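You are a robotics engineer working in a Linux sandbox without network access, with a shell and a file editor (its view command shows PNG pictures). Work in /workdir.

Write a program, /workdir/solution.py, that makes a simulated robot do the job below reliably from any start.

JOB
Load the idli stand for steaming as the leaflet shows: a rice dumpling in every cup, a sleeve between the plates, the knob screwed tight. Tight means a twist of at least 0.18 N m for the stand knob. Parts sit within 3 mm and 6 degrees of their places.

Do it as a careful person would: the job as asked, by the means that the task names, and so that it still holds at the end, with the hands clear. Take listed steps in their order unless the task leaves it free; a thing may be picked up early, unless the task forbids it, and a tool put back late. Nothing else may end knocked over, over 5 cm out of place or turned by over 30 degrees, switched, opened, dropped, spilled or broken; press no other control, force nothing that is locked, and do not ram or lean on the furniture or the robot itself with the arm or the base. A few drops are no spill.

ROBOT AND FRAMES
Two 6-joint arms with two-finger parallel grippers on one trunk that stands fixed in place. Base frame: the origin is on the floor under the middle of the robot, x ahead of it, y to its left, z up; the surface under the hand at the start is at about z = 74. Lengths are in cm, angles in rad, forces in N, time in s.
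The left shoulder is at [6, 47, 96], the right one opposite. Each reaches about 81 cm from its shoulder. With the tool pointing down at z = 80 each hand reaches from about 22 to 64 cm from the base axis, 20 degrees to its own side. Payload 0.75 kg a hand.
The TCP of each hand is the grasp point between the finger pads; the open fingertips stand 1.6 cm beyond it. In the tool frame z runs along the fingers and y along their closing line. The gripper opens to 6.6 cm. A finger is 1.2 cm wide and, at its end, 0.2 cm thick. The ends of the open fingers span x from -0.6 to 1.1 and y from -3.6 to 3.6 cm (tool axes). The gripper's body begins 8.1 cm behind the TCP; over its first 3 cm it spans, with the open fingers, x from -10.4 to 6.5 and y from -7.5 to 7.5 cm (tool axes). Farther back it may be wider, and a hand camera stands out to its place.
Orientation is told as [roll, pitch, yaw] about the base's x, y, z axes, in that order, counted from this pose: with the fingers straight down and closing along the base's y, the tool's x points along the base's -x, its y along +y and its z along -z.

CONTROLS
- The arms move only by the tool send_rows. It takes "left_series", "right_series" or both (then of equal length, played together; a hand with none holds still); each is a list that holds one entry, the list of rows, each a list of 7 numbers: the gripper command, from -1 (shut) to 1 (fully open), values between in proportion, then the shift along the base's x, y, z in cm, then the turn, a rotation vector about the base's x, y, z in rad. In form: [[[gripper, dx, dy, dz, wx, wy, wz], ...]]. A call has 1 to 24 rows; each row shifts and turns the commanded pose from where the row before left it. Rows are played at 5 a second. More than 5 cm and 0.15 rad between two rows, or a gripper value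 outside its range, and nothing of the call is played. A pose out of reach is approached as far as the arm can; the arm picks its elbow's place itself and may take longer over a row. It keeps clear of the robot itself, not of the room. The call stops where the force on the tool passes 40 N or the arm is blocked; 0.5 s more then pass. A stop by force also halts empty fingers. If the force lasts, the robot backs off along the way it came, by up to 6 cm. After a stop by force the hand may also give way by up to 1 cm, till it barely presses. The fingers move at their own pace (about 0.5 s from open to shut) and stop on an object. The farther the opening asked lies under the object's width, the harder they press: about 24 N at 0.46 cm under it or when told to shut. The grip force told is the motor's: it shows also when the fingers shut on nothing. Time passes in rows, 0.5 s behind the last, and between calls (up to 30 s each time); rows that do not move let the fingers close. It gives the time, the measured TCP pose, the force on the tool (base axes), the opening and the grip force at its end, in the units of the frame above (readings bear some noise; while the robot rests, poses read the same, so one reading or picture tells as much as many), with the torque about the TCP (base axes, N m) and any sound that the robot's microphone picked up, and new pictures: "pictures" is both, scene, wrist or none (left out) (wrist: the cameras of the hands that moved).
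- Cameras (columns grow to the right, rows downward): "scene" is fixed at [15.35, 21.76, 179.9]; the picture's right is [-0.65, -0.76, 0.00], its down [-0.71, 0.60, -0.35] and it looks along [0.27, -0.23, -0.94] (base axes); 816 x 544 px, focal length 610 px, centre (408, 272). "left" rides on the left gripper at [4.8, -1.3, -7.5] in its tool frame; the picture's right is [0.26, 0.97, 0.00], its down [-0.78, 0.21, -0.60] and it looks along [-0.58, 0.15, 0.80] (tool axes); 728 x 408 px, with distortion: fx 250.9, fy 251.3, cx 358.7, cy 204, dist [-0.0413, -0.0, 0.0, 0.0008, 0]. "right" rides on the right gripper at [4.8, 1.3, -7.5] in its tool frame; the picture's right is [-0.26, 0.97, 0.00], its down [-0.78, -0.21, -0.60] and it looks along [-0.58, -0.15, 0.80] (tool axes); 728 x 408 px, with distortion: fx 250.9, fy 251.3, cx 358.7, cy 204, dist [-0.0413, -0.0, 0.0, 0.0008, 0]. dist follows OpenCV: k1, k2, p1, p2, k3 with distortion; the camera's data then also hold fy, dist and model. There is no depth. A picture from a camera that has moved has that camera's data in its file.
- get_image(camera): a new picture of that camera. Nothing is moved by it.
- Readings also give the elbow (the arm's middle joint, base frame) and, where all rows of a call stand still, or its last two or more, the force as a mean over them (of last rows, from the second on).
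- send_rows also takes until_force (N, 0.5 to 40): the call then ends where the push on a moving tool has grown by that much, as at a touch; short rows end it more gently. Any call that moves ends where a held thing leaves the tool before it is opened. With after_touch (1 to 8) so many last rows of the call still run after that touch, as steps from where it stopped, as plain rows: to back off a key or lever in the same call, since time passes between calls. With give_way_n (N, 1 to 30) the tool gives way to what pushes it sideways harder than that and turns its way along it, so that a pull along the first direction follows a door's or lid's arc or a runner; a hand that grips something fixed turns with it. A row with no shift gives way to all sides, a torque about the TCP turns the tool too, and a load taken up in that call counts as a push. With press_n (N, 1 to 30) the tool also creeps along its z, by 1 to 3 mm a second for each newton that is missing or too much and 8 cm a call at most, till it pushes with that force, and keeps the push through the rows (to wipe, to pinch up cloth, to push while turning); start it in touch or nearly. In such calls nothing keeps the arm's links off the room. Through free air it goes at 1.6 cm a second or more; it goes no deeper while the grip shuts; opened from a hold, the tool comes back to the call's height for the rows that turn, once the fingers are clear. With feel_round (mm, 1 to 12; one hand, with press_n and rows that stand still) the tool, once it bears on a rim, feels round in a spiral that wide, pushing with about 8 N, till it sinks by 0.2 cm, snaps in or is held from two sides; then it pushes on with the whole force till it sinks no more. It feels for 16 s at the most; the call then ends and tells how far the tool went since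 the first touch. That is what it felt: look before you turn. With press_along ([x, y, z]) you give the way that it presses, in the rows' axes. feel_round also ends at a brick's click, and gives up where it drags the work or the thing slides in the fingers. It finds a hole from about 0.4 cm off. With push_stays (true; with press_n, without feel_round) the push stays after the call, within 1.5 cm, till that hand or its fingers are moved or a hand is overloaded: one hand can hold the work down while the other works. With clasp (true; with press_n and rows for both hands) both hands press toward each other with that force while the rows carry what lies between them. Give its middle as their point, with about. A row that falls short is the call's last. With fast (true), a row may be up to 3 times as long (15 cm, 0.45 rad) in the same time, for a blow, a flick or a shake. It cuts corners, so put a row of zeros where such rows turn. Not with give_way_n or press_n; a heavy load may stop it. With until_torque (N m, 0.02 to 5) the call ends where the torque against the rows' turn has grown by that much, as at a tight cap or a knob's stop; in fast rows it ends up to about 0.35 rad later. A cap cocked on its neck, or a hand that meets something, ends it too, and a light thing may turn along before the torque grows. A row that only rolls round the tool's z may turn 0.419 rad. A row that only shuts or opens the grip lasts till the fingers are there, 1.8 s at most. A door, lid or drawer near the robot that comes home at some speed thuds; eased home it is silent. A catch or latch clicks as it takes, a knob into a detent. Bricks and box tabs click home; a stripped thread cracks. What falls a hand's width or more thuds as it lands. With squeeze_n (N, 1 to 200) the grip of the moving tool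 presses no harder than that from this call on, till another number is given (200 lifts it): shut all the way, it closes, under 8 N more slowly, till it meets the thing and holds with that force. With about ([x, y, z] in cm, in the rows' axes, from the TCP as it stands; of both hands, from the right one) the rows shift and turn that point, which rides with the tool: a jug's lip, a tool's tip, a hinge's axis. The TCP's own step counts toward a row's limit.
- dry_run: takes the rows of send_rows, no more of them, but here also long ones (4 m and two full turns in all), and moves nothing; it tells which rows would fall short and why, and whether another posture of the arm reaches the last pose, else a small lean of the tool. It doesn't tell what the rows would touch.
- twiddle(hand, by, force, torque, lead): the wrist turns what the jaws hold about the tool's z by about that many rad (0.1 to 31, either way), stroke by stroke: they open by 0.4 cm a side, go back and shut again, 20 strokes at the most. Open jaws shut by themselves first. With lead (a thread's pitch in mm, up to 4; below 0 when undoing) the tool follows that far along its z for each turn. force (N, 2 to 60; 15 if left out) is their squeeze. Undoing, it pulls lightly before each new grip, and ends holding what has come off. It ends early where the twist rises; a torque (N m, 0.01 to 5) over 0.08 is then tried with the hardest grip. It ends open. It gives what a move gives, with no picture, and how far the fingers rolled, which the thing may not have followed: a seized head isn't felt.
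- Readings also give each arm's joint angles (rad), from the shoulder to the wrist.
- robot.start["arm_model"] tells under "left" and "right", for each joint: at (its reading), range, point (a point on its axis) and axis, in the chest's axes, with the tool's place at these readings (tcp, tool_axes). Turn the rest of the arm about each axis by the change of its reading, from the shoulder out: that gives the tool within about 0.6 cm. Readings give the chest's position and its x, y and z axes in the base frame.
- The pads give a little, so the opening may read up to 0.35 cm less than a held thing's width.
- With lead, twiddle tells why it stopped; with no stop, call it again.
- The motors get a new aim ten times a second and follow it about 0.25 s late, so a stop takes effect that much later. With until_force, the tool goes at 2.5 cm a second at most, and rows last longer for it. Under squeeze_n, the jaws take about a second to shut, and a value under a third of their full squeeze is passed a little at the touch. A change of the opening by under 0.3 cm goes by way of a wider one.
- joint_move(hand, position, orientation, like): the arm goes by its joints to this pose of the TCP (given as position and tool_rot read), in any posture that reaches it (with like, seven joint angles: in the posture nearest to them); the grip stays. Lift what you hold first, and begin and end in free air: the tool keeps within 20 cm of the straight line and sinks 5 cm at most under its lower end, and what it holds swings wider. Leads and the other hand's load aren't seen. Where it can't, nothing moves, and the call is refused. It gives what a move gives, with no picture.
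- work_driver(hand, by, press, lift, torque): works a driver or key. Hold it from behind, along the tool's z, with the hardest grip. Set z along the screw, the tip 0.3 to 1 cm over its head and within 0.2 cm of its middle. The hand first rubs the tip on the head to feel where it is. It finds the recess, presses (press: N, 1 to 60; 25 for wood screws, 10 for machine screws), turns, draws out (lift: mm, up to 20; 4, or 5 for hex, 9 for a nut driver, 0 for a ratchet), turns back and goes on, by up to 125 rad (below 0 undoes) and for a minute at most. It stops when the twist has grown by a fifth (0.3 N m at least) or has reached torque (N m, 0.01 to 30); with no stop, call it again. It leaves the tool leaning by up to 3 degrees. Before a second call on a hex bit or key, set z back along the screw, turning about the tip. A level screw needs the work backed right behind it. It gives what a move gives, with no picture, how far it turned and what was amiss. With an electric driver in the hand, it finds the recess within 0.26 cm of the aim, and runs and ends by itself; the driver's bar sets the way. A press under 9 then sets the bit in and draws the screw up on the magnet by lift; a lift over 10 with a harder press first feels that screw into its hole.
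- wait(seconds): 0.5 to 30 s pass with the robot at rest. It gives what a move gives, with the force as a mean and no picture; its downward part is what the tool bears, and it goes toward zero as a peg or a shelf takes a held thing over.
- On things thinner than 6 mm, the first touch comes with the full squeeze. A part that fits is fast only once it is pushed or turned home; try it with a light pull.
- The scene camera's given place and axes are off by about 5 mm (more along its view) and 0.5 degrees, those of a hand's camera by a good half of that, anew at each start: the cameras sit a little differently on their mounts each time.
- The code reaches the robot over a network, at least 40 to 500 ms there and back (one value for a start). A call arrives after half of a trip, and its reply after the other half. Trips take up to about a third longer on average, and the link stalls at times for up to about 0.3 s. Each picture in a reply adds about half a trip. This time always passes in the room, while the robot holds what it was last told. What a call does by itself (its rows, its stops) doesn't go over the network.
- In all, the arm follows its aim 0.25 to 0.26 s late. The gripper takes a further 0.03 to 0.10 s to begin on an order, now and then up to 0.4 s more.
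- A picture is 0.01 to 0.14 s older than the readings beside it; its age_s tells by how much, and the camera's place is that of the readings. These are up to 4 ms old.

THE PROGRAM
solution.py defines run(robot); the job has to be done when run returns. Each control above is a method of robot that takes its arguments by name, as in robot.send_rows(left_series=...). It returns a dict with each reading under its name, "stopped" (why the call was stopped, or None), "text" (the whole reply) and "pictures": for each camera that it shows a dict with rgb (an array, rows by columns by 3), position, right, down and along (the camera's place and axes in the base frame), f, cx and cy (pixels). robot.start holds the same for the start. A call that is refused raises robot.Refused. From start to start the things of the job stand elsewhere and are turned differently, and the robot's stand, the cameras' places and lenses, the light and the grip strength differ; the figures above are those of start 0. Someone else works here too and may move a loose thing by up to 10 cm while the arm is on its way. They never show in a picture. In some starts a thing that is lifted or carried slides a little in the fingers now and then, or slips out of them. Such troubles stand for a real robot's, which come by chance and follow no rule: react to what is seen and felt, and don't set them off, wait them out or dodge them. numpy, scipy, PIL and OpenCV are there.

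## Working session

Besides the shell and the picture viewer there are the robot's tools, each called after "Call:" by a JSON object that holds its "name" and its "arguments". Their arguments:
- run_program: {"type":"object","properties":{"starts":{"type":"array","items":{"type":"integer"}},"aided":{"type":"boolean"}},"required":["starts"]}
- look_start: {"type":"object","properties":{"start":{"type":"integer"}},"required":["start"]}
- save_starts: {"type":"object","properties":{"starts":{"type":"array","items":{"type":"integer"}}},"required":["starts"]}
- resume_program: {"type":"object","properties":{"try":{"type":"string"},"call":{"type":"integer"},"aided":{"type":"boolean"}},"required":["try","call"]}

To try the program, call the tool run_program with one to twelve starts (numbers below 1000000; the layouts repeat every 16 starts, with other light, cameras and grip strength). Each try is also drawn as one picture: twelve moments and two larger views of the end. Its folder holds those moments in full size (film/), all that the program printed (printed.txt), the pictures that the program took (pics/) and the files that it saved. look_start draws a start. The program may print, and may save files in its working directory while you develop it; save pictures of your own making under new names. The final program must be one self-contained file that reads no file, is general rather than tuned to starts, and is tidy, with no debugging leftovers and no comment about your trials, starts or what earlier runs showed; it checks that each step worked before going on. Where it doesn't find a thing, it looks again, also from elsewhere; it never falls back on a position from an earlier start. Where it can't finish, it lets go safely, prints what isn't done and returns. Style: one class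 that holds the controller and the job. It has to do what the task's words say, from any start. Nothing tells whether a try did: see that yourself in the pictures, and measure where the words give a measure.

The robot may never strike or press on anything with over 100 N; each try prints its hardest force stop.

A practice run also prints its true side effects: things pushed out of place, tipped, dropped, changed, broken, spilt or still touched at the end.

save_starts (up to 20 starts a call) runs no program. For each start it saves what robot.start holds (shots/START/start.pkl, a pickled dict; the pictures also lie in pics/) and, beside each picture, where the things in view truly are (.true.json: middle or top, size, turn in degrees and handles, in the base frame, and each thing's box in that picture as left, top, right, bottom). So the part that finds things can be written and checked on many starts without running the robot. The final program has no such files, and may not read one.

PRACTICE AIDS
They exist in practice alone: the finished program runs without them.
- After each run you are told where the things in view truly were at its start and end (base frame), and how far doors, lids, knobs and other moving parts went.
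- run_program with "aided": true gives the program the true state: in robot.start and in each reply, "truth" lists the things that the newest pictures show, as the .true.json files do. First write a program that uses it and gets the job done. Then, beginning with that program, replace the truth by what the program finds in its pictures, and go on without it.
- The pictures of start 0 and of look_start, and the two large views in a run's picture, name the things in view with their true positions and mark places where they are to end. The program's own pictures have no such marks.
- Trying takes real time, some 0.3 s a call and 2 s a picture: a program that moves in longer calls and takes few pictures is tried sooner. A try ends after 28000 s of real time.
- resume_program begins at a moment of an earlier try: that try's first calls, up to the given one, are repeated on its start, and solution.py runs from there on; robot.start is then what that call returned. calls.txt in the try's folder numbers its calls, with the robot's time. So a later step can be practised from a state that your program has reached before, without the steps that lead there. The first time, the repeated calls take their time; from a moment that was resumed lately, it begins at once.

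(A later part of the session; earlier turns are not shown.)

```bash
cd /workdir; cat src/a_base.py src/b_find.py
```

```text
"""Loads the idli stand as its leaflet shows: three plates, each filled with four dumplings,
the middle one staggered, a sleeve between each two, and the knob screwed tight on top.

Lengths are in cm and angles in rad. A part's place is the middle of its foot.
"""
import itertools
import math
from types import SimpleNamespace as Record

import cv2
import numpy as np
from scipy.ndimage import gaussian_filter1d, map_coordinates
from scipy.optimize import least_squares

deg = math.radians
TAU = 2 * math.pi
EYE, UP = np.eye(3), np.array([0.0, 0.0, 1.0])
DOWN, MIRROR = np.diag([-1.0, 1.0, -1.0]), np.diag([1.0, -1.0, 1.0])

# The table and the parts.
TABLE, BOARD = 74.0, 74.9
BASE_RADIUS, COLLAR_TOP, ROD_RADIUS, ROD_TOP = 6.2, 1.8, 0.4, 16.3
PLATE_RADIUS, BEAD, DECK, HUB_RADIUS, HUB_TOP, CUP_RADIUS, CUP_CIRCLE = 7.66, 0.2, 1.41, 1.09, 3.2, 2.53, 4.5
DUMPLING_RADIUS, DUMPLING_HALF, DUMPLING_MIDDLE, CUP_FLOOR = 1.88, 1.79, 1.58, 0.25
SLEEVE_RADIUS, SLEEVE_TOP = 1.1, 1.8
KNOB_RADIUS, KNOB_STEM, KNOB_NECK, KNOB_TOP = 1.55, 1.0, 1.75, 3.0
THREAD, THREAD_RADIUS, PITCH = 1.3, 0.35, 0.125

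# A dumpling's profile (radius, height over its middle) from the rim of its flat foot up,
# and the tilts in degrees at which it can come to rest.
DUMPLING_PROFILE = np.array([(0.92, -1.7), (1.58, -1.04), (1.83, -0.51), (1.91, 0), (1.84, 0.46),
                             (1.66, 0.87), (1.36, 1.25), (0.97, 1.54), (0.42, 1.75)])
DUMPLING_TILTS = (0, 45, 64, 82, 99, 113, 128, 143, 159, 180)

# A dumpling's lit side looks wider than its shaded one, by this share for each step of lightness.
GLOW = 0.0018

# The arms: link lengths, joint friction as a dead band, and sag under their own weight.
UPPER_ARM, FOREARM, HAND, ELBOW_BEND = math.hypot(30, 6), 30.0, 20.0, math.atan2(6, 30)
DEAD_BAND = np.array([2.3, 19.0, 8.5, 2.3, 3.3, 3.5]) * 1e-3
SAG = np.array([[0, 14, 0, 0, 0, 0], [0, 14, 6, 0, 0, 0], [0, 7, -4, 10, 15, 0]]).T * 1e-3
YIELD = np.array([0, 0.5, 0.5, 1.0, 1.0, 0]) * 1e-4
OPEN, HOVER, DROP, STROKE = 6.6, 4.5, 0.5, 2.7

# The wrist's torque (N m, its friction included) at which the knob begins to bear, and is tight.
SNUG, TIGHT = 0.12, 0.3

# After so many seconds with nothing more on the stand, the job is given up.
PATIENCE = 2000

# The stand is loaded where both arms reach it well, between the robot's platform and the boards.
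SITE, LEEWAY = np.array([31.7, -2.0, TABLE]), np.array([1.2, 2.5])

# The table and the robot's platform, as wide posts (x, y, radius, top, rounding).
FURNITURE = [(0, 0, 200, TABLE, 0), (-1e4, 0, 1e4 + 19.5, 82.5, 1.1)]


# ---------------------------------------------------------------- geometry

def vec(*values):
    return np.array(values, float)


def norm(v):
    return float(np.linalg.norm(v))


def wrap(angle, period=TAU):
    return (angle + period / 2) % period - period / 2


def rot(vector):
    return cv2.Rodrigues(np.array(vector, float))[0]


def rotvec(R):
    axis = vec(R[2, 1] - R[1, 2], R[0, 2] - R[2, 0], R[1, 0] - R[0, 1]) / 2
    sine = norm(axis)
    return axis if sine < 1e-9 else axis * math.atan2(sine, (np.trace(R) - 1) / 2) / sine


def ry(angle):
    c, s = math.cos(angle), math.sin(angle)
    return np.array([[c, 0, s], [0, 1, 0], [-s, 0, c]])


def rz(angle):
    c, s = math.cos(angle), math.sin(angle)
    return np.array([[c, -s, 0], [s, c, 0], [0, 0, 1]])


def bearing(v):
    return math.atan2(v[1], v[0])


def heading(angle):
    return vec(math.cos(angle), math.sin(angle), 0)


def apart(a, b):
    """The level distance between two places."""
    return math.hypot(a[0] - b[0], a[1] - b[1])


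def attitude(yaw, tilt):
    """Tool axes with the fingers raised by tilt from straight down, toward the bearing yaw."""
    return rz(yaw) @ ry(-tilt) @ DOWN


# ---------------------------------------------------------------- kinematics

def links(q):
    """The frames of turret, upper arm, forearm and tool of a right arm."""
    turret = rz(q[0])
    fore = turret @ ry(q[1] + q[2])
    return turret, turret @ ry(q[1] + ELBOW_BEND), fore, fore @ rz(q[3]) @ ry(q[4]) @ rz(q[5])


def forward(arm, q):
    _, upper, fore, tool = links(q)
    p = UPPER_ARM * upper[:, 2] + FOREARM * fore[:, 2] + HAND * tool[:, 2]
    return arm.shoulder + arm.side @ p, arm.side @ tool @ arm.side


def inverse(arm, p, R):
    """The joint angles for a tool pose, elbow up; None where it is out of reach."""
    R = arm.side @ R @ arm.side
    wrist = arm.side @ (p - arm.shoulder) - HAND * R[:, 2]
    cosine = (wrist @ wrist - UPPER_ARM ** 2 - FOREARM ** 2) / (2 * UPPER_ARM * FOREARM)
    if abs(cosine) > 1:
        return None
    elbow = math.acos(cosine)
    lift = (math.atan2(math.hypot(wrist[0], wrist[1]), wrist[2])
            - math.atan2(FOREARM * math.sin(elbow), UPPER_ARM + FOREARM * cosine))
    W = (rz(bearing(wrist)) @ ry(lift + elbow)).T @ R
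    return vec(bearing(wrist), lift - ELBOW_BEND, elbow + ELBOW_BEND, math.atan2(W[1, 2], W[0, 2]),
               math.acos(np.clip(W[2, 2], -1, 1)), math.atan2(W[2, 1], -W[2, 0]))


def levers(q):
    """For each joint, the torque arm of a unit weight at the end of each unit link."""
    turret, upper, fore, tool = links(q)
    axes = np.array([UP, turret[:, 1], turret[:, 1], fore[:, 2], fore @ rz(q[3])[:, 1], tool[:, 2]])
    table = np.zeros((6, 3))
    for column, (link, joints) in enumerate(((upper[:, 2], 2), (fore[:, 2], 3), (tool[:, 2], 6))):
        table[:joints, column] = axes[:joints, 0] * link[1] - axes[:joints, 1] * link[0]
    return table


# ---------------------------------------------------------------- outlines of the parts
# An outline takes the camera's place in the part's frame; it gives edge points and tangents.

def ring(radius, z, count, at=(0, 0), middle=0.0, span=TAU):
    a = middle + span * ((np.arange(count) + 0.5) / count - 0.5)
    return (np.c_[at[0] + radius * np.cos(a), at[1] + radius * np.sin(a), np.full(count, z)],
            np.c_[-np.sin(a), np.cos(a), np.zeros(count)])


def spread(radius, eye):
    """Half the angle over which an upright cylinder's side is seen."""
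    return math.acos(min(1.0, radius / max(math.hypot(eye[0], eye[1]), 1e-6)))


def flanks(radius, low, high, count, eye):
    z = np.linspace(low, high, count)[:, None] * UP
    return (np.vstack([radius * heading(bearing(eye) + s * spread(radius, eye)) + z for s in (1, -1)]),
            np.tile(UP, (2 * count, 1)))


def cylinder(radius, low, high, eye, whole_face=False):
    """A cylinder's silhouette, with all of the edge of the end that faces the camera if asked."""
    near = 2 * spread(radius, eye)
    pieces = [flanks(radius, low + 0.2, high - 0.2, int(3.5 * (high - low)) * (near > 0), eye)]
    for z, facing in ((low, eye[2] < low), (high, eye[2] > high)):
        middle, span = (bearing(-eye), TAU - near * (not whole_face)) if facing else (bearing(eye), near)
        pieces.append(ring(radius, z, int(4.7 * radius * span), middle=middle, span=span))
    return join(*pieces)


def clear_of(outline, radius, low, high, eye):
    """The part of an outline whose lines of sight miss a cylinder."""
    sights = outline[0] - eye
    sights /= np.linalg.norm(sights, axis=1, keepdims=True)
    line = outline[0] + np.linspace(-4, 4, 60)[:, None, None] * sights
    inside = (np.hypot(line[..., 0], line[..., 1]) < radius) & (line[..., 2] > low) & (line[..., 2] < high)
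    return tuple(array[~inside.any(0)] for array in outline)


def join(*pieces):
    return np.vstack([p[0] for p in pieces]), np.vstack([p[1] for p in pieces])


def cup_places():
    return [CUP_CIRCLE * heading(k * TAU / 4) for k in range(4)]


def rim_outline(eye):
    """The outer edge of a plate's rolled rim."""
    points, tangents = ring(PLATE_RADIUS - BEAD, DECK - 0.04, 96)
    out = np.cross(tangents, points - eye)
    out *= np.sign((out * points)[:, :2].sum(1, keepdims=True)) / np.linalg.norm(out, axis=1, keepdims=True)
    return points + BEAD * out, tangents


def plate_outline(eye):
    inner_rim = [ring(PLATE_RADIUS - BEAD + 0.02, DECK, 64)] if norm(eye) < 16 else []
    return join(rim_outline(eye), *inner_rim, ring(HUB_RADIUS - 0.04, HUB_TOP, 24),
                *[ring(CUP_RADIUS, DECK, 28, cup) for cup in cup_places()])


def dumpling_outline(eye):
    size = vec(DUMPLING_RADIUS, DUMPLING_RADIUS, DUMPLING_HALF)
    e = (eye - DUMPLING_MIDDLE * UP) / size
    far = max(norm(e), 1.01)
    e = e / norm(e)
    u = np.cross(e, vec(0.31, 0.53, 0.11))
    u /= norm(u)
    v = np.cross(e, u)
    t = np.arange(40)[:, None] * TAU / 40
    edge = e / far + math.sqrt(1 - far ** -2) * (u * np.cos(t) + v * np.sin(t))
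    return edge * size + DUMPLING_MIDDLE * UP, (v * np.cos(t) - u * np.sin(t)) * size


def sleeve_outline(eye):
    return cylinder(SLEEVE_RADIUS, 0, SLEEVE_TOP, eye, whole_face=True)


def knob_outline(eye):
    head, stem = (KNOB_RADIUS, KNOB_NECK, KNOB_TOP, eye), (KNOB_STEM, 0, KNOB_NECK, eye)
    return join(clear_of(cylinder(*head), *stem), clear_of(cylinder(*stem), *head))


def stand_outline(eye):
    return join(ring(BASE_RADIUS, 0.4, 72), flanks(ROD_RADIUS, COLLAR_TOP + 0.5, ROD_TOP - 0.3, 20, eye))


def finger_outline(eye):
    """The inner, end and outer edges of both open fingers, in the tool's frame."""
    corners = np.array([(-1.785, 0.45, -3.0), (-0.145, 0, 1.505), (0.85, 0.03, 1.595), (1.425, 1.535, -1.5)])
    fingers = [(corners + [0, OPEN / 2, 0]) * [1, s, 1] for s in (1, -1)]
    return join(*[(np.linspace(a, b, count + 2)[1:-1], np.tile((b - a) / norm(b - a), (count, 1)))
                  for finger in fingers for a, b, count in zip(finger, finger[1:], (14, 6, 12))])


# ---------------------------------------------------------------- pictures

def camera_axes(picture):
    u, _, vt = np.linalg.svd(np.array([picture["right"], picture["down"], picture["along"]], float))
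    return u @ vt


def make_view(picture, position, axes):
    """A picture with its camera (axes as rows), prepared for finding edges."""
    lab = cv2.cvtColor(picture["rgb"].astype(np.float32) / 255, cv2.COLOR_RGB2Lab)
    return Record(position=position, axes=axes, tensors={},
                  focal=vec(picture["f"], picture.get("fy", picture["f"])),
                  centre=vec(picture["cx"], picture["cy"]) - 0.5,
                  lens=np.array(picture.get("dist", np.zeros(5)), float),
                  lab=cv2.GaussianBlur(lab * np.float32([1, 1.6, 1.6]), (0, 0), 0.6),
                  hidden=np.zeros(lab.shape[:2], np.uint8))


def project(view, points):
    local = (points - view.position) @ view.axes.T
    x = local[..., :2] / np.maximum(local[..., 2:], 1e-3)
    r2, k = np.minimum((x * x).sum(-1, keepdims=True), 5.0), view.lens
    bent = x * (1 + r2 * (k[0] + r2 * (k[1] + r2 * k[4])))
    bent += 2 * x * (x[..., :1] * k[3] + x[..., 1:] * k[2]) + r2 * k[[3, 2]]
    return bent * view.focal + view.centre


def hide(view, bodies, margin=3):
    """The view without the pixels that these convex bodies (sets of points) cover."""
    hidden = view.hidden.copy()
    for body in bodies:
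        body = body[(body - view.position) @ view.axes[2] > 0.5]
        if len(body) > 2:
            hull = cv2.convexHull(project(view, body).clip(-3000, 3000).round().astype(np.int32))
            cv2.fillConvexPoly(hidden, hull, 1)
            cv2.polylines(hidden, [hull], True, 1, 2 * margin)
    return Record(**{**vars(view), "hidden": hidden})


def visible(view, pixels):
    rows, columns = view.hidden.shape
    u = np.clip(pixels[..., 0], 0, columns - 1).astype(int)
    v = np.clip(pixels[..., 1], 0, rows - 1).astype(int)
    return (u > 1) & (u < columns - 2) & (v > 1) & (v < rows - 2) & (view.hidden[v, u] == 0)


def sample(image, pixels):
    pixels = pixels.astype(np.float32)
    return cv2.remap(image, pixels[..., 0], pixels[..., 1], cv2.INTER_LINEAR, borderMode=cv2.BORDER_REPLICATE)


def trace(view, outline, place, axes):
    """An outline's points (from the part's place), their pixels, and its normals in the picture."""
    points, tangents = outline(axes.T @ (view.position - place))
    points = points @ axes.T
    pixels = project(view, place + points)
    along = project(view, place + points + 0.01 * tangents @ axes.T) - pixels
    along /= np.linalg.norm(along, axis=1, keepdims=True) + 1e-12
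    return points, pixels, along[:, ::-1] * [1, -1]


def edge_score(view, pixels, normals, blur):
    """From 0 to 1: how well each row of pixels lies on edges that run across the normals."""
    if blur not in view.tensors:
        smooth = cv2.GaussianBlur(view.lab, (0, 0), blur)
        gx, gy = (cv2.Sobel(smooth, -1, dx, 1 - dx, scale=blur / 8) for dx in (1, 0))
        view.tensors[blur] = np.dstack([(gx * gx).sum(2), (gx * gy).sum(2), (gy * gy).sum(2)])
    t, (nx, ny) = sample(view.tensors[blur], pixels), normals.T
    across = np.maximum(nx * nx * t[..., 0] + 2 * nx * ny * t[..., 1] + ny * ny * t[..., 2], 0)
    along = np.maximum(t[..., 0] + t[..., 2] - across, 0)
    strength, seen = np.maximum(np.sqrt(across) - 1.5 * np.sqrt(along), 0), visible(view, pixels)
    return (seen * strength / (strength + 1.5)).sum(-1) / np.maximum(seen.sum(-1), 0.6 * len(normals))


def scan(view, outline, place, axes, reach, height=0.0):
    """Scores a grid of places around a guess; gives the places, their scores and the grid's step."""
    points, _, normals = trace(view, outline, place, axes)
    scale = view.focal[0] / norm(place - view.position)
    step = max(2 / scale, reach / 16)
    level, upright = (np.arange(-round(r / step), round(r / step) + 1) * step for r in (reach, height))
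    places = place + np.stack(np.meshgrid(level, level, upright), -1).reshape(-1, 3)
    blur, skip = round(np.clip(1.4 * step * scale, 2, 8)) / 2, max(1, len(points) // 90)
    return places, edge_score(view, project(view, places[:, None] + points[::skip]), normals[::skip], blur), step


def peaks(places, scores, spacing, count):
    found = []
    while len(found) < count and scores.max() > 0:
        best = int(np.argmax(scores))
        found.append(places[best])
        scores = np.where(np.linalg.norm(places - places[best], axis=1) < spacing, 0, scores)
    return found


def nearest_edges(view, pixels, normals, width):
    """Each pixel's offset along its normal to the best edge within width, and that edge's weight."""
    steps = np.arange(-width - 1, width + 1.01, 0.5)
    line, along = pixels[:, None] + steps[:, None] * normals[:, None], normals[:, None, ::-1] * [-1, 1]
    profile = sum(sample(view.lab, line + k * along) for k in (-1, 0, 1)) / 3
    slope, steps = np.linalg.norm(profile[:, 2:] - profile[:, :-2], axis=2), steps[2:-2]
    is_peak = (slope[:, 1:-1] >= slope[:, :-2]) & (slope[:, 1:-1] >= slope[:, 2:])
    best = np.argmax(np.sqrt(slope[:, 1:-1]) * is_peak * np.exp(-0.5 * (steps / width) ** 2), 1)
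    row = np.arange(len(best))
    a, b, c = (slope[row, best + k] for k in range(3))
    offset = steps[best] + 0.25 * np.clip((a - c) / np.minimum(a - 2 * b + c, -1e-6), -1, 1)
    return offset, visible(view, pixels) * is_peak[row, best] * b * b / (b * b + 4)
< truncated lines 351-397 >
...               for r in (radius, 1.25 * part.radius + 0.3))
    light, a, b = np.median(face, axis=0)
    return Record(light=light, dark=np.percentile(face[:, 0], 25), colour=math.hypot(a, b) / (light + 16),
                  around=np.median(around[:, 0]))


def looks_white(shade):
    return shade.light > 35 and shade.colour < 0.6 and shade.light > 0.9 * shade.around


def looks_steel(shade):
    return shade.light > 15 and shade.colour < 0.5


def looks_black(shade):
    """Judged by the darker patches, as a glossy face may mirror the light."""
    return shade.dark < 0.66 * shade.around or shade.dark < 27 and shade.colour < 0.32


def rim_balls(radius, z, size):
    return np.c_[ring(radius - size, z, 16)[0], np.full(16, size)]


# face: a ring where its colour is taken; least: the fit's quality that counts; balls and posts: the shape for
# keeping clear; grasp, waist and width: where it is held, upright or fallen, and how wide it is there;
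# squeeze and weight in N.
STAND = Record(name="stand", count=1, outline=stand_outline, rough=stand_outline, radius=BASE_RADIUS,
               face=(4.5, 0.4), looks=looks_steel, least=0.5, balls=rim_balls(BASE_RADIUS, 0.5, 0.5),
               posts=[(BASE_RADIUS, 0.6, 0), (ROD_RADIUS, ROD_TOP, 0)],
               grasp=12.5, width=2 * ROD_RADIUS, squeeze=200, weight=4.5)
PLATE = Record(name="plate", count=3, outline=plate_outline, rough=rim_outline, radius=PLATE_RADIUS,
               face=(7.3, DECK), looks=looks_steel, least=0.45, balls=rim_balls(PLATE_RADIUS, 1.0, 1.0),
               posts=[(PLATE_RADIUS, DECK, 0), (HUB_RADIUS, HUB_TOP, 0)],
               grasp=2.75, width=2 * HUB_RADIUS, squeeze=200, weight=1.0)
DUMPLING = Record(name="dumpling", count=12, outline=dumpling_outline, rough=dumpling_outline,
                  radius=DUMPLING_RADIUS, face=(0.7, 2.2), looks=looks_white, least=0.66,
                  balls=np.array([[0, 0, 1.7, 1.8]]), posts=[(0, DUMPLING_MIDDLE, 1.85)],
                  grasp=1.8, waist=DUMPLING_MIDDLE, width=3.7, squeeze=5, weight=0.25)
SLEEVE = Record(name="sleeve", count=2, outline=sleeve_outline, rough=sleeve_outline, radius=SLEEVE_RADIUS,
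                face=(0.85, SLEEVE_TOP), looks=looks_steel, least=0.5, balls=np.array([[0, 0, 1.1, 1.1]]),
                posts=[(SLEEVE_RADIUS, SLEEVE_TOP, 0)], grasp=1.25, waist=0.9, width=2 * SLEEVE_RADIUS,
                squeeze=200, weight=0.3)
KNOB = Record(name="knob", count=1, outline=knob_outline, rough=knob_outline, radius=KNOB_RADIUS,
              face=(1.4, 2.4), looks=looks_black, least=0.62, balls=np.array([[0, 0, 1.5, 1.5]]),
              posts=[(KNOB_RADIUS, KNOB_TOP, 0)], grasp=2.3, waist=1.95, width=2 * KNOB_RADIUS,
              squeeze=200, weight=0.2)


def resting_poses(part, fallen):
    """A part's axes and the height of its foot for each way it may rest."""
    poses = [(EYE, 0.0)]
    if fallen and part is SLEEVE:
        poses += [(rz(k * TAU / 12) @ ry(deg(90)), 1.05) for k in range(6)]
    if fallen and part is KNOB:
        poses += [(rz(k * TAU / 12) @ ry(deg(83)), 1.3) for k in range(12)] + [(ry(deg(180)), KNOB_TOP)]
    return poses


def make_thing(part, place, axes=EYE, sound=False):
    """A part at a place; one that is about upright is taken to be quite so.
    A dumpling is sound when it is known to stand on its flat foot."""
    return Record(part=part, place=np.array(place, float), sound=sound,
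                  axes=rz(bearing(axes[:, 0])) if upright(axes) else axes)


def without(things, others):
    return [t for t in things if all(t is not other for other in others)]


def overlap(a, b):
    """Whether two finds lie too close together to be two things."""
    small, large = sorted((a.part.radius, b.part.radius))
    return apart(middle_of(a), middle_of(b)) < max(large + 0.3 * small, 2.6 if a.part is b.part else 0)


def cups_of(plate):
    return [plate.place + plate.axes @ cup + CUP_FLOOR * UP for cup in cup_places()]


def hulls_of(thing):
    """Convex bodies around a thing, for masking it in pictures."""
    if thing.part is DUMPLING:
        return ball_hulls([np.r_[thing.place + DUMPLING_MIDDLE * thing.axes[:, 2], DUMPLING_RADIUS]])
    return [thing.place + np.vstack([ring(radius, z, 24)[0] for z in (0, top)]) @ thing.axes.T
            for radius, top, _ in thing.part.posts]


def posts_of(thing):
    """Upright posts (x, y, radius, top, rounding) that hold a thing."""
    if upright(thing.axes):
        x, y, z = thing.place
        return [(x, y, radius, z + top, rounding) for radius, top, rounding in thing.part.posts]
    x, y, z = middle_of(thing)
    return [(x, y, 0, z, 1.25 * thing.part.radius)]


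def ball_hulls(balls):
    corners = np.array([c for c in itertools.product((-1, 0, 1), repeat=3) if any(c)], float)
    corners /= np.linalg.norm(corners, axis=1, keepdims=True)
    return [ball[:3] + 1.1 * ball[3] * corners for ball in balls]


def refine(view, part, guess, start, doubt, axes=None, askew=False):
    """Fits a part from a rough start. A plate's turn is searched for unless axes are given."""
    if part is PLATE and axes is None:
        rim = fit(view, rim_outline, guess, EYE, doubt, start=start)
        yaws = np.arange(30) * TAU / 120
        traces = [trace(view, plate_outline, rim.place, rz(yaw)) for yaw in yaws]
        axes = rz(yaws[np.argmax([edge_score(view, t[1][None], t[2], 1.5)[0] for t in traces])])
        start = rim.place
    slack = 0.04 if askew or part is KNOB else 0.0
    found = fit(view, part.outline, guess, EYE if axes is None else axes, doubt, start=start, slack=slack)
    found.part = part
    found.shown = found.seen > (0.18 if part is PLATE else 0.3)
    found.sure = found.quality > part.least and found.shown and part.looks(shades(view, found))
    return found


def locate(view, part, guess, reach, height=0.15, lean=0.01, axes=None, lenient=False, askew=False):
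    """The part nearest in looks to what is expected within reach of the guess, or None.
    lenient lets fainter edges and any colour pass, askew the outline of a dumpling that may lie tilted."""
    places, scores, step = scan(view, part.rough if axes is None else part.outline, guess,
                                EYE if axes is None else axes, reach, height)
    doubt = [reach, reach, height, lean, lean, 0.1 if part is PLATE else lean]
    found = [refine(view, part, guess, start, doubt, axes, askew)
             for start in [guess, *peaks(places, scores, 3 * step, 3)]]
    found = [f for f in found if f.sure or lenient and f.quality > 0.8 * part.least and f.shown]
    return max(found, key=lambda f: f.quality, default=None)


def has_sleeve(view, place):
    """Whether the bore that ends the stack at a place is seen a sleeve's height farther up."""
    def end(eye):
        return join(ring(SLEEVE_RADIUS - 0.03, 0, 30), ring(0.58, 0, 20, middle=bearing(eye), span=3.4))

    low, high = (fit(view, end, place + z * UP, EYE, [0.08] * 3 + [0] * 3, (2, 2)).quality for z in (0, SLEEVE_TOP))
    return high > low + 0.05


def dumpling_in(view, cup):
    """The dumpling in a cup, or None. Beside steel that mirrors the light it need not look white."""
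    found = locate(view, DUMPLING, cup, 0.6, 0.15, lenient=True)
    if found is None or apart(found.place, cup) > 0.9 or abs(found.place[2] - cup[2]) > 0.35:
        return None
    shade = shades(view, found)
    if not (looks_white(shade) or found.quality > 0.64 and shade.light > 55):
        return None
    return max((fit(view, dumpling_outline, cup, EYE, [0.5, 0.5, 0.02, 0, 0, 0], start=start)
                for start in (cup, np.r_[found.place[:2], cup[2]])), key=lambda f: f.quality)


def offset_in_cup(view, cup):
    """How far a dumpling, seen from above, lies from the middle of its cup; None where that does not show."""
    found = dumpling_in(view, cup)
    if found is None or found.seen <= 0.7:
        return None
    rim = fit(view, lambda eye: ring(CUP_RADIUS, DECK - CUP_FLOOR, 60), cup, EYE, [0.2, 0.2, 0, 0, 0, 0], (2, 2))
    border = ring(DUMPLING_RADIUS - 0.3, DUMPLING_MIDDLE, 40)[0]
    light = sample(view.lab, project(view, found.place + border)[None])[0, :, 0]
    toward_light = GLOW * (light - light.mean()) @ border / len(border)
    return (found.place - toward_light - rim.place) * [1, 1, 0]


def silhouette_misfit(view, middle, tops):
    """For each way that a dumpling's top may point, how badly its silhouette matches a picture."""
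    count, radius, eye = 72, 1.83, view.position - middle
    circle, share = ring(1, 0, count)[0], radius / norm(eye)
    frame = rz(bearing(eye)) @ ry(math.acos(eye[2] / norm(eye)))
    normals = (math.sqrt(1 - share ** 2) * circle + share * UP) @ frame.T
    pixels = project(view, middle + radius * normals)
    outward = 100 * (project(view, middle + (radius + 0.01) * normals) - pixels)
    scale = np.linalg.norm(outward, axis=1)
    offset, weight = nearest_edges(view, pixels, outward / scale[:, None], 4)
    cosine = np.clip(tops @ normals.T, -1, 1)
    support = (np.dstack([np.sqrt(1 - cosine ** 2), cosine]) @ DUMPLING_PROFILE.T).max(2)
    radii = np.min([np.roll(support, k, 1) / math.cos(k * TAU / count) for k in range(-6, 7)], axis=0)
    wrong, size_and_shift, trust = radius + offset / scale - radii, circle + UP, np.tile(weight, (len(tops), 1))
    for width in (0.1, 0.05, 0.02):
        H = np.einsum("nk,ki,kj->nij", trust, size_and_shift, size_and_shift) + 1e-6 * EYE
        rest = wrong - np.linalg.solve(H, ((trust * wrong) @ size_and_shift)[..., None])[..., 0] @ size_and_shift.T
        trust = weight / (1 + (rest / width) ** 2)
    return np.log1p((rest / 0.02) ** 2) @ weight


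def dumpling_pose(views, middle):
    """A dumpling as it lies, by where its flat foot blunts its silhouette; None with under three good pictures."""
    fits = [(view, locate(view, DUMPLING, middle - DUMPLING_MIDDLE * UP, 1.2, 0.6, askew=True)) for view in views]
    middles = [(view, f.place + DUMPLING_MIDDLE * UP) for view, f in fits if f and f.seen > 0.75]
    if len(middles) < 3:
        return None
    options = np.array([rz(k * TAU / 36) @ ry(deg(tilt)) for tilt in DUMPLING_TILTS for k in range(36)])
    axes = options[np.argmin(sum(silhouette_misfit(view, at, options[:, :, 2]) for view, at in middles))]
    place = np.mean([at for _, at in middles], axis=0) - DUMPLING_MIDDLE * axes[:, 2]
    return make_thing(DUMPLING, place, axes, sound=upright(axes))


def knob_height(view, seat):
    """How far the knob on the rod is above its seat, by where its line of sight meets the rod; None if unseen."""
    found = locate(view, KNOB, seat + 0.2 * UP, 0.5, 0.8)
    if found is None or apart(found.place, seat) > 1.0:
        return None
    sight_line = middle_of(found) - view.position
    middle = view.position + sight_line * apart(seat, view.position) / apart(found.place, view.position)
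    return middle[2] - KNOB.grasp - seat[2]


def locate_rod(view, foot, low):
    """The top of the stand's rod, by its two flanks above the height low; None if they are unseen."""
    side, step = heading(bearing(foot - view.position) + TAU / 4), 0.025
    depths, across = np.arange(0.2, min(ROD_TOP - low - 0.2, 6), 0.1), np.arange(-80, 81) * step
    pixels = project(view, foot + (ROD_TOP - depths)[:, None, None] * UP + across[:, None] * side)
    pixel = norm(foot + ROD_TOP * UP - view.position) / view.focal[0] / step
    strip = gaussian_filter1d(cv2.blur(sample(view.lab, pixels), (1, 5)), 0.5 * pixel, axis=1, order=1)
    slope, seen = pixel * np.linalg.norm(strip, axis=2), 1.0 * visible(view, pixels)
    edges = seen * slope / (slope + gaussian_filter1d(slope, 3 * pixel, axis=1) + 0.5)
    offsets, radius = across[28:-28], np.where(depths < THREAD, THREAD_RADIUS, ROD_RADIUS)
    scores = np.ones(len(offsets))
    for flank in (offsets[:, None] - radius, offsets[:, None] + radius):
        at = np.broadcast_arrays(np.arange(len(depths)), (flank - across[0]) / step)
        found, rows = (map_coordinates(image, at, order=1).sum(1) for image in (edges, seen))
        scores *= np.sqrt(found / np.maximum(rows, 15))
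    best = int(np.argmax(scores))
    if scores[best] < 0.47:
        return None
    return Record(place=foot + ROD_TOP * UP + offsets[best] * side, quality=scores[best])


def candidates(view, part, level, axes=EYE, farthest=200):
    """Fits of a part with about these axes and its foot at about this level, within the arms' reach."""
    tiles = [vec(x, y, level) for x, y in itertools.product(np.arange(20, 72, 6.0), np.arange(-60, 67, 6.0))]
    tiles = [tile for tile in tiles if (tile - view.position) @ view.axes[2] > 6
             and norm(tile - view.position) < farthest and visible(view, project(view, tile + ring(3, 0, 8)[0])).any()]
    if not tiles:
        return []
    places, scores, _ = zip(*(scan(view, part.rough, tile, axes, 3.1) for tile in tiles))
    count, lean = (50 if part.radius < 3 else 10, 0.01) if upright(axes) else (10, 0.15)
    doubt = [1, 1, 0.5, lean, lean, 0.1 if part is PLATE else lean]
    starts = peaks(np.vstack(places), np.concatenate(scores), 0.7 * part.radius, count)
    if part is DUMPLING:  # its shadow draws the scan aside
        starts += [start + 0.8 * heading(k * TAU / 5) for start in starts for k in range(5)]
    fits = [refine(view, part, start, start, doubt, None if upright(axes) else axes) for start in starts]
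    return [f for f in fits if f.sure and f.seen > 0.6]


def distinct(fits):
    """The best of each cluster of fits, the best first."""
    found = []
    for f in sorted(fits, key=lambda f: -f.quality):
        if all(apart(middle_of(f), middle_of(g)) > 0.85 * (f.part.radius + g.part.radius) for g in found):
            found.append(f)
    return found


def survey(view, part, level):
    """All upright parts of one kind that a picture shows."""
    return distinct(candidates(view, part, level))


def survey_views(views, part, levels, fallen):
    """The parts of one kind on which several pictures agree, resting on one of some levels close together."""
    found = []
    for view, (axes, height) in itertools.product(views, resting_poses(part, fallen)):
        doubt = [0.2] * 3 + [0.01 if upright(axes) else 0.06] * 3
        for f, level in itertools.product(candidates(view, part, np.mean(levels) + height, axes, 32), levels):
            sight_line = f.place - view.position
            place = view.position + sight_line * (level + height - view.position[2]) / sight_line[2]
            fits = [g for g in (refine(each, part, place, place, doubt, f.axes) for each in views) if g.seen > 0.6]
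            if len(fits) > 1:
                quality = np.mean([g.quality * (1 if g.sure else 0.7) for g in fits]) + 0.03 * upright(axes)
                place = np.mean([g.place for g in fits], axis=0)
                found.append(Record(part=part, place=place, axes=f.axes, quality=quality))
    return distinct([f for f in found if f.quality > 0.66])
```

```bash
cd /workdir; sed -n 1,420p src/e_job.py
```

```text
    # ------------------------------------------------------------ keeping track of the parts

    @property
    def stand(self):
        return next((t for t in self.loose if t.part is STAND), None)

    def missing(self, part):
        known = self.loose + self.stack + [arm.held for arm in self.arms if arm.held]
        return part.count - sum(t.part is part for t in known)

    def forget(self, thing):
        self.loose = without(self.loose, [thing])

    def miss(self, thing):
        """Gives up a thing's place as wrong, so that the patch around it is searched anew."""
        self.misses.append(thing)
        self.lost.append(thing)
        self.forget(thing)

    def placed(self):
        """Whether the stand is where it is loaded."""
        return bool(self.stack) or self.stand is not None and norm((self.stand.place - SITE)[:2] / LEEWAY) < 1

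    def on_plate(self, thing):
        """Whether a loose thing lies on the stand's upper plate."""
        return (bool(self.stack) and apart(thing.place, self.stand.place) < PLATE_RADIUS
                and thing.place[2] > self.on_stand(PLATE)[-1].place[2] + 0.8)

    def note(self, finds):
        """Adds those of the finds that can be parts whose places are not known."""
        for f in finds:
            near = self.loose + self.stack
            if self.on_plate(f):
                near = self.upper_load() + [t for t in self.loose if self.on_plate(t)]
            taken = any(overlap(f, t) for t in near) or self.stack and apart(middle_of(f), self.stand.place) < 1.9
            alike = [t for t in self.misses if t.part is f.part and upright(t.axes) == upright(f.axes)]
            doubted = sum(apart(middle_of(f), middle_of(t)) < 1.5 for t in alike) > 1
            if self.missing(f.part) and not taken and not doubted:
                self.loose.append(make_thing(f.part, (*f.place[:2], TABLE) if f.part is STAND else f.place, f.axes))

    def note_large(self, view, parts=(STAND, PLATE, DUMPLING)):
        """Notes the parts on the table that one picture is enough to tell."""
        view = self.off_stand(view)
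        for part in parts:
            if self.missing(part):
                self.note(survey(view, part, TABLE if part is STAND else BOARD))

    def off_stand(self, view):
        return hide(view, [hull for t in self.stack for hull in hulls_of(t)])

    def take_stock(self):
        """Looks over the table with both arms out of the way."""
        for arm in self.arms:
            self.park(arm)
        view = self.overview()
        if self.stack:
            self.trace_stand(view)
        free, before = self.off_stand(view), self.loose
        self.loose = [t for t in before if t.part in (SLEEVE, KNOB) or t.part is STAND and self.placed()
                      or visible(free, trace(free, t.part.rough, t.place, t.axes)[1]).mean() < 0.7]
        self.note_large(view)
        for t in self.loose:
            t.sound = not self.ready or any(old.sound and apart(old.place, t.place) < 0.8 for old in before)
        self.lost += [t for t in before if all(apart(t.place, other.place) > 2 for other in self.loose)]

    def search(self, spot, fallen=False):
        """Looks at a patch of the table from three sides, and notes the parts whose places are not known."""
        arm = self.left if spot[1] > 8 else self.right
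        self.park(self.other(arm))
        self.grip(arm, OPEN)
        on_stand = fallen and self.stack and apart(spot, self.stand.place) < PLATE_RADIUS + 4
        deck = self.on_stand(PLATE)[-1].place[2] + DECK if on_stand else BOARD
        aim = vec(spot[0], spot[1], deck) + 3 * heading(bearing(arm.shoulder - spot))
        steep, flat = self.views(arm, aim, 8, 17, (0, 50, -50)), self.views(arm, aim, 35, 13, (25, -25, 0))
        order = (flat, steep) if apart(spot, arm.shoulder) > 58 else (steep, flat)
        views = list(itertools.islice(itertools.chain(*order), 3))
        for view in views:
            self.note_large(view, (STAND, PLATE))
        for part in (KNOB, SLEEVE, DUMPLING):
            if self.missing(part) and on_stand:
                self.note([f for f in survey_views(views, part, [deck], fallen) if self.on_plate(f)])
            if self.missing(part):
                self.note(survey_views([self.off_stand(view) for view in views], part, [TABLE, BOARD], fallen))

    def haunts(self, part):
        """Where to look for a part, and whether for a fallen one: first where the scene camera
        suggests that small parts stand, then all over the table, outward from where it was last."""
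        for arm in self.arms:
            self.park(arm)
        view = hide(self.overview(), [hull for t in self.loose + self.stack for hull in hulls_of(t)])
        hints = distinct([f for each in (KNOB, SLEEVE) if self.missing(each) for f in candidates(view, each, BOARD)])
        grid = [vec(x, y, BOARD) for x in np.arange(27, 68, 13.0) for y in np.arange(-44, 58, 12.5)]
        grid = [spot for spot in grid if min(apart(spot, arm.shoulder) for arm in self.arms) < 72]
        grid.sort(key=lambda spot: apart(spot, self.last_places.get(part.name, SITE + [20, 0, 0])))
        return [(f.place, False) for f in hints[:3] if part is KNOB or part is SLEEVE] + [(spot, True) for spot in grid]

    def seek(self, part):
        """The loose parts of a kind, or those of them on the stand. If none is known, it is searched for."""
        spots = None
        while not (found := [t for t in self.loose if t.part is part]):
            spots = self.haunts(part) if spots is None else spots
            if not spots:
                self.misses.clear()
                raise RuntimeError(f"no {part.name} is to be seen")
            self.search(*spots.pop(0))
        return [t for t in found if self.on_plate(t)] or found

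    # ------------------------------------------------------------ taking and leaving

    def ease(self, arm, thing, R):
        """How well the hand sees and gets at a thing with this attitude; below 0 where it doesn't."""
        p = grasp_point(thing, R)
        path = [joints_for(arm, p + shift, R) for shift in (0, -2 * R[:, 2], -HOVER * R[:, 2], 3 * UP)]
        if any(q is None for q in path):
            return -9.0
        posts = self.posts(but=thing)
        posts = posts[posts[:, 3] + posts[:, 4] > middle_of(thing)[2]]
        gap = min(gap_to_posts(arm_balls(arm, q, jaws_for(thing.part)), posts) for q in path)
        sight_line = np.linspace([*camera_pose(arm, path[2], arm.error)[0], 0], [*middle_of(thing), 0.4], 20)
        if any(t is thing for t in self.loose) and gap_to_posts(sight_line[:-2], posts) < 0:
            return -1.0
        posture = (min(min(q[4] for q in path), 0.7) + min(path[0][2] - ELBOW_BEND, 0.8)
                   + 5 * min(arm.limits[1][1] - path[0][1], 0.1))
        return gap - 0.2 if gap < 0.2 else min(gap, 1.3) + posture - 0.1 * abs(path[0][3]) - 0.1 * abs(path[0][5])

    def best_attitude(self, arm, thing, tilts, turns=range(-90, 91, 15)):
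        """The easiest attitude for a thing, with its ease."""
        options = [attitude(bearing(thing.place - arm.shoulder) + deg(turn), deg(tilt))
                   for tilt in tilts for turn in turns]
        return max(((self.ease(arm, thing, R), R) for R in options), key=lambda option: option[0])

    def close_on(self, arm, thing, R, higher=0.0):
        """Brings the open fingers around a thing from nearby, and shuts them."""
        p = grasp_point(thing, R) + higher * UP
        self.move(arm, p - 2.5 * R[:, 2], R)
        self.move(arm, p, R, speed=5.0, within=0.15, relax=True)
        self.grip(arm, 0, squeeze_n=thing.part.squeeze)
        arm.gripped = max(arm.width, thing.part.width - 0.3)
        if abs(arm.width - thing.part.width + 0.1) > 0.4:
            raise RuntimeError(f"the {thing.part.name} was not gripped well")

    def check_way(self, arm, view, thing, R):
        """Makes sure that no small part stands where none is known, in the way of the fingers to a thing."""
        view = hide(view, [hull for t in self.loose + self.stack for hull in hulls_of(t)])
        for part in (DUMPLING, SLEEVE, KNOB):
            found = locate(view, part, thing.place, 5.0, 0.5)
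            if (found and found.quality > 0.78 and found.seen > 0.6
                    and all(apart(found.place, t.place) > 2.5 for t in self.loose + self.misses)):
                self.loose.append(found)
                blocked = self.ease(arm, thing, R) < 0
                self.forget(found)
                if blocked:
                    self.loose = [t for t in self.loose if t is thing or t.part is not part or part is DUMPLING]
                    self.miss(found)
                    raise RuntimeError(f"a {part.name} is in the way")

    def take(self, arm, thing, R):
        """Picks up a loose thing with this attitude."""
        part = thing.part
        self.park(self.other(arm))
        self.grip(arm, jaws_for(part))
        self.travel(arm, grasp_point(thing, R) - HOVER * R[:, 2], R)
        pose = {} if upright(thing.axes) else dict(lean=0.1, axes=thing.axes)
        view = self.look(arm)
        found = locate(view, part, thing.place, 1.6, 0.9, askew=part is DUMPLING and not thing.sound, **pose)
        if found is None or pose and found.quality < 0.62:
            self.miss(thing)
            raise RuntimeError(f"the {part.name} is not where it was")
        vars(thing).update(vars(make_thing(part, found.place, found.axes)))
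        if part.radius < 3 and not pose:
            self.check_way(arm, view, thing, R)
        self.close_on(arm, thing, R)
        self.forget(thing)
        hold(arm, thing)
        arm.held.offset[1] = 0
        if part is STAND and apart(thing.place, arm.shoulder) > 50:
            self.carry(arm, vec(min(thing.place[0], 44), thing.place[1], thing.place[2] + 1.2), R, learn=False)
        self.carry(arm, np.r_[in_hand(arm).place[:2], thing.place[2] + 3], R, speed=6.0, within=0.8)

    def inspect(self, arm):
        """Measures how the held part sits in the fingers, in which it may have swung; gives the picture."""
        view, held = self.look(arm), in_hand(arm)
        pivot = held.place + held.part.grasp * held.axes[:, 2]
        lean, swings = (0.06, (0, 5, -5, 10, -10, 15, -15)) if held.part is PLATE else (0.04, (0, 10, -10))
        for swing in (rot(deg(angle) * arm.R[:, 1]) for angle in swings):
            found = locate(view, held.part, pivot + swing @ (held.place - pivot), 0.6, 0.8, lean, swing @ held.axes,
                           lenient=held.part is KNOB)
            if found and found.quality > 0.66:
                hold(arm, found)
                break
        return view

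    def carry(self, arm, place, R, **options):
        """Moves the held thing straight to a place nearby."""
        self.move(arm, place - R @ arm.held.offset, R, **options)

    def release(self, arm, spare=1.6):
        """Opens the fingers and draws them back along their length."""
        arm.held, arm.load = None, 0.0
        self.grip(arm, min(arm.width + spare, OPEN))
        self.move(arm, arm.p - HOVER * arm.R[:, 2], arm.R, speed=6.0)

    def lower(self, arm, place, R, first=1.0):
        """Lets the held thing down over a place, in small steps from the height first on, till it rests.
        A dumpling is held too softly to be felt, and goes by its height."""
        self.carry(arm, place + first * UP, R, speed=4.0, within=0.3)
        for height in np.arange(first - 0.4, -0.3 if arm.held.part is DUMPLING else -2.1, -0.4):
            self.carry(arm, place + height * UP, R, speed=4.0, learn=False)
            if in_hand(arm).place[2] - place[2] - height > 0.35 + 0.04 * arm.load:
                break
        self.press(arm, 0)

    def set_aside(self, arm):
        """Puts the held thing on a free patch of the table, as upright as the hand can hold it there."""
        part = arm.held.part
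        spots = [make_thing(part, SITE + [x, arm.sign * y, 0]) for x in (0, 3, -3) for y in (20, 26, 32)]
        spot = max(spots, key=lambda s: min([apart(s.place, t.place) - t.part.radius - part.radius
                                             for t in self.loose] + [5]))
        tilt = math.degrees(righting(part, arm.held.turn[:, 2])[0])
        R = self.best_attitude(arm, spot, [tilt], range(-180, 180, 15))[1]
        landed = Record(part=part, place=np.zeros(3), axes=R @ arm.held.turn)
        place = spot.place - np.r_[middle_of(landed)[:2], np.vstack(hulls_of(landed))[:, 2].min()]
        self.travel(arm, place + 3 * UP - R @ arm.held.offset, R)
        try:
            self.lower(arm, place, R, first=2.5 if part is STAND else 1.0)
        finally:
            self.loose.append(make_thing(part, spot.place, landed.axes if part is PLATE else EYE))
            self.release(arm)

    def put_right(self, things):
        """Sets one of these things on a free patch, upright if that can be done; else a part that hems it in."""
        options = []
        for thing, arm in itertools.product(things, self.arms):
            axis = thing.axes[:, 2]
            yaws = bearing(thing.place - arm.shoulder) + np.arange(36) * TAU / 36
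            if abs(axis[2]) < 0.85:
                yaws = bearing(axis) + vec(0, TAU / 2)
            for R in (attitude(yaw, deg(tilt)) for yaw in yaws for tilt in [*range(-36, 55, 6), 57, 60]):
                ease, lean = self.ease(arm, thing, R), righting(thing.part, R.T @ axis)[1]
                if ease > 0:
                    options.append((ease - 8 * lean - 20 * (arm is self.left), arm, thing, R))
        for other in [] if options else without(self.loose, things):
            distance = min(apart(other.place, middle_of(t)) for t in things)
            if other.part.radius < 3 and upright(other.axes) and distance < 9:
                ease, R = self.best_attitude(self.right, other, range(12, 53, 8))
                if ease > 0:
                    options.append((-distance, self.right, other, R))
        if not options:
            for thing in [t for t in things if t.part is not DUMPLING]:
                self.miss(thing)
            raise RuntimeError(f"the {things[0].part.name} is out of the hands' reach")
        _, arm, thing, R = max(options, key=lambda option: option[0])
        self.take(arm, thing, R)
        self.set_aside(arm)

    def unsound(self, things):
        """The dumplings among some things that may lie tilted, as long as there is patience for them."""
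        return [t for t in things if t.part is DUMPLING and not t.sound and self.turnings < 16]

    def stand_up(self, dumpling):
        """Looks from all round at a dumpling that was displaced, and turns it over unless it stands on its foot."""
        arm, middle = self.right, middle_of(dumpling)
        self.park(self.left)
        self.grip(arm, OPEN)
        others = [hull for t in without(self.loose, [dumpling]) for hull in hulls_of(t)]
        views = [hide(view, others) for view in self.views(arm, middle, 33, 5.5, range(-150, 151, 60))]
        found = dumpling_pose(views, middle)
        if found:
            vars(dumpling).update(vars(found))
        if not dumpling.sound:
            self.turnings += 1
            self.put_right([dumpling])

    def fetch(self, part, tilts):
        """Takes a sleeve or the knob upright into the right hand, with one of these tilts; gives the attitude."""
        for _ in range(6):
            things = self.seek(part)
            options = [(*self.best_attitude(self.right, t, tilts), t) for t in things if upright(t.axes)]
            ease, R, thing = max(options, key=lambda option: option[0], default=(-1, None, None))
            if ease > 0:
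                self.take(self.right, thing, R)
                return R
            self.put_right(things)
        raise RuntimeError(f"the {part.name} is not to be got at")

    # ------------------------------------------------------------ what is on the stand

    def on_stand(self, part):
        return [t for t in self.stack if t.part is part]

    def unstack(self, things):
        self.stack = without(self.stack, things)

    def awaits_plate(self):
        return len(self.on_stand(PLATE)) == len(self.on_stand(SLEEVE))

    def rod_top(self):
        return self.stand.place + ROD_TOP * UP

    def seat(self):
        """Where the next part comes to rest on the rod."""
        height = COLLAR_TOP + HUB_TOP * len(self.on_stand(PLATE)) + SLEEVE_TOP * len(self.on_stand(SLEEVE))
        return self.stand.place + height * UP

    def shift_stand(self, place):
        shift = np.r_[(place - self.stand.place)[:2], 0]
        for t in self.stack + [self.stand]:
            t.place = t.place + shift

    def cups(self):
        """Where dumplings sit in the upper plate, the farthest from the right arm first."""
        return sorted(cups_of(self.on_stand(PLATE)[-1]), key=lambda cup: -apart(cup, self.right.shoulder))

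    def cup_at(self, place):
        return min(self.cups(), key=lambda cup: apart(cup, place))

    def upper_load(self):
        """The parts that are on the upper plate."""
        return [t for t in self.stack if t.place[2] > self.on_stand(PLATE)[-1].place[2]]

    def empty_cups(self):
        return [cup for cup in self.cups() if all(apart(cup, t.place) > 2.5 for t in self.upper_load())]

    def off_centre(self):
        """The dumplings on the upper plate that lie too far from the middles of their cups."""
        limit = 0.18 if self.touch_ups < 10 and not self.on_stand(KNOB) else 0.26 if self.touch_ups < 16 else 1.0
        return [t for t in self.upper_load() if t.part is DUMPLING and apart(t.place, self.cup_at(t.place)) > limit]

    def wanted_yaw(self, below):
        """The turn of a plate: the lowest has no cup behind the rod for the right hand, the others are staggered."""
        if not below:
            return bearing(self.stand.place - self.right.shoulder) + TAU / 8
        yaws = [bearing(t.axes[:, 0]) + (len(below) - k) * TAU / 8 for k, t in enumerate(below)]
        return yaws[0] + np.mean([wrap(yaw - yaws[0], TAU / 4) for yaw in yaws])

    def stagger_error(self):
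        """How far the upper plate is turned from sitting staggered on those below."""
        *below, plate = self.on_stand(PLATE)
        return wrap(bearing(plate.axes[:, 0]) - self.wanted_yaw(below), TAU / 4) if below else 0.0

    def update_stand(self, found):
        """Notes the stand's place and turn from a sighting of its upper plate."""
        plates = self.on_stand(PLATE)
        plate = plates[-1]
        as_one = apart(found.place, plate.place) > 0.8 or len(plates) == self.settled
        self.shift_stand(found.place)
        turn = rz(wrap(bearing(found.axes[:, 0]) - bearing(plate.axes[:, 0]), TAU / 4))
        for t in self.stack if as_one else self.upper_load() + [plate]:
            t.place, t.axes = plate.place + turn @ (t.place - plate.place), turn @ t.axes

    def locate_plate(self, view, reach):
        """The upper plate as a picture shows it, or None."""
        plate = self.on_stand(PLATE)[-1]
        hands = [in_hand(arm) for arm in self.arms if arm.held]
        view = hide(view, [hull for t in self.upper_load() + hands for hull in hulls_of(t)])
        tries = (locate(view, PLATE, plate.place, reach, 0.5, 0.01, axes) for axes in (plate.axes, None))
        return max((f for f in tries if f and abs(f.place[2] - plate.place[2]) < 1),
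                   key=lambda f: f.quality, default=None)

    def find_stand(self, view):
        """Notes the stand's place from a picture of its upper plate; gives how much too high things show."""
        found = self.locate_plate(view, 1.2)
        if found is None:
            raise RuntimeError("the stand is not where it was")
        self.update_stand(found)
        return found.place[2] - self.on_stand(PLATE)[-1].place[2]

    def trace_stand(self, view):
        """Looks all over a picture for the upper plate, in case the loaded stand was moved."""
        plate = self.on_stand(PLATE)[-1]
        found = min(survey(view, PLATE, plate.place[2]), key=lambda f: apart(f.place, plate.place), default=None)
        if found and 1.5 < apart(found.place, plate.place) < 13:
            self.update_stand(found)

    def sits(self, view, part, place, rise):
        """The part as it is seen at about a place, or None; rise is how much too high this picture shows things."""
        shown = place + rise * UP
        if part is SLEEVE:
            return make_thing(part, place) if has_sleeve(view, shown) else None
        if part is KNOB:
            height = knob_height(view, shown)
            return make_thing(part, place + max(height, 0) * UP) if height is not None and -0.7 < height < 1.2 else None
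        nearer = [t for t in self.on_stand(KNOB) if norm(t.place - view.position) < norm(place - view.position)]
        found = dumpling_in(hide(view, [hull for t in nearer for hull in hulls_of(t)]), shown)
        return found and make_thing(part, place, sound=any(t.sound for t in self.stack if norm(t.place - place) < 1))

    def gauge_cups(self):
        """Measures from straight above how each dumpling on the upper plate lies in its cup."""
        arm, plate = self.right, self.on_stand(PLATE)[-1]
        eye = np.r_[plate.place[:2], max(self.rod_top()[2] + 14, plate.place[2] + 21.5)]
        attitudes = [attitude(bearing(eye - arm.shoulder) + deg(turn), deg(-20)) for turn in (-125, 125)]
        waiting = [t for t in self.upper_load() if t.part is DUMPLING]
        self.grip(arm, OPEN)
        for view in self.pictures(arm, [(eye - R @ arm.lens_place, R) for R in attitudes]):
            found = self.locate_plate(view, 1.5)
            for dumpling in waiting if found else []:
                cup = self.cup_at(dumpling.place)
                offset = offset_in_cup(view, min(cups_of(found), key=lambda other: apart(other, cup)))
                if offset is not None:
                    dumpling.place = cup + offset
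                    waiting = without(waiting, [dumpling])
            if not waiting:
                return

    def review(self, *expected):
        """Looks at the stand, from more sides if need be, and notes what is on its upper plate."""
        self.park(self.left)
        self.stack += expected
        seen, doubtful = [], None
        for view in self.views(self.right, self.seat() - 1.5 * UP, 32, 18, (-35, 35, 0)):
            if self.awaits_plate():
                found = locate(view, PLATE, self.seat(), 2.0, 0.6)
                if found and abs(found.place[2] - self.seat()[2]) < 1:
                    self.stack.append(make_thing(PLATE, self.seat(), found.axes))
            if not self.stack:
                found = locate(view, STAND, self.stand.place, 2.0, 0.6)
                if found:
                    return self.shift_stand(found.place)
                continue
```

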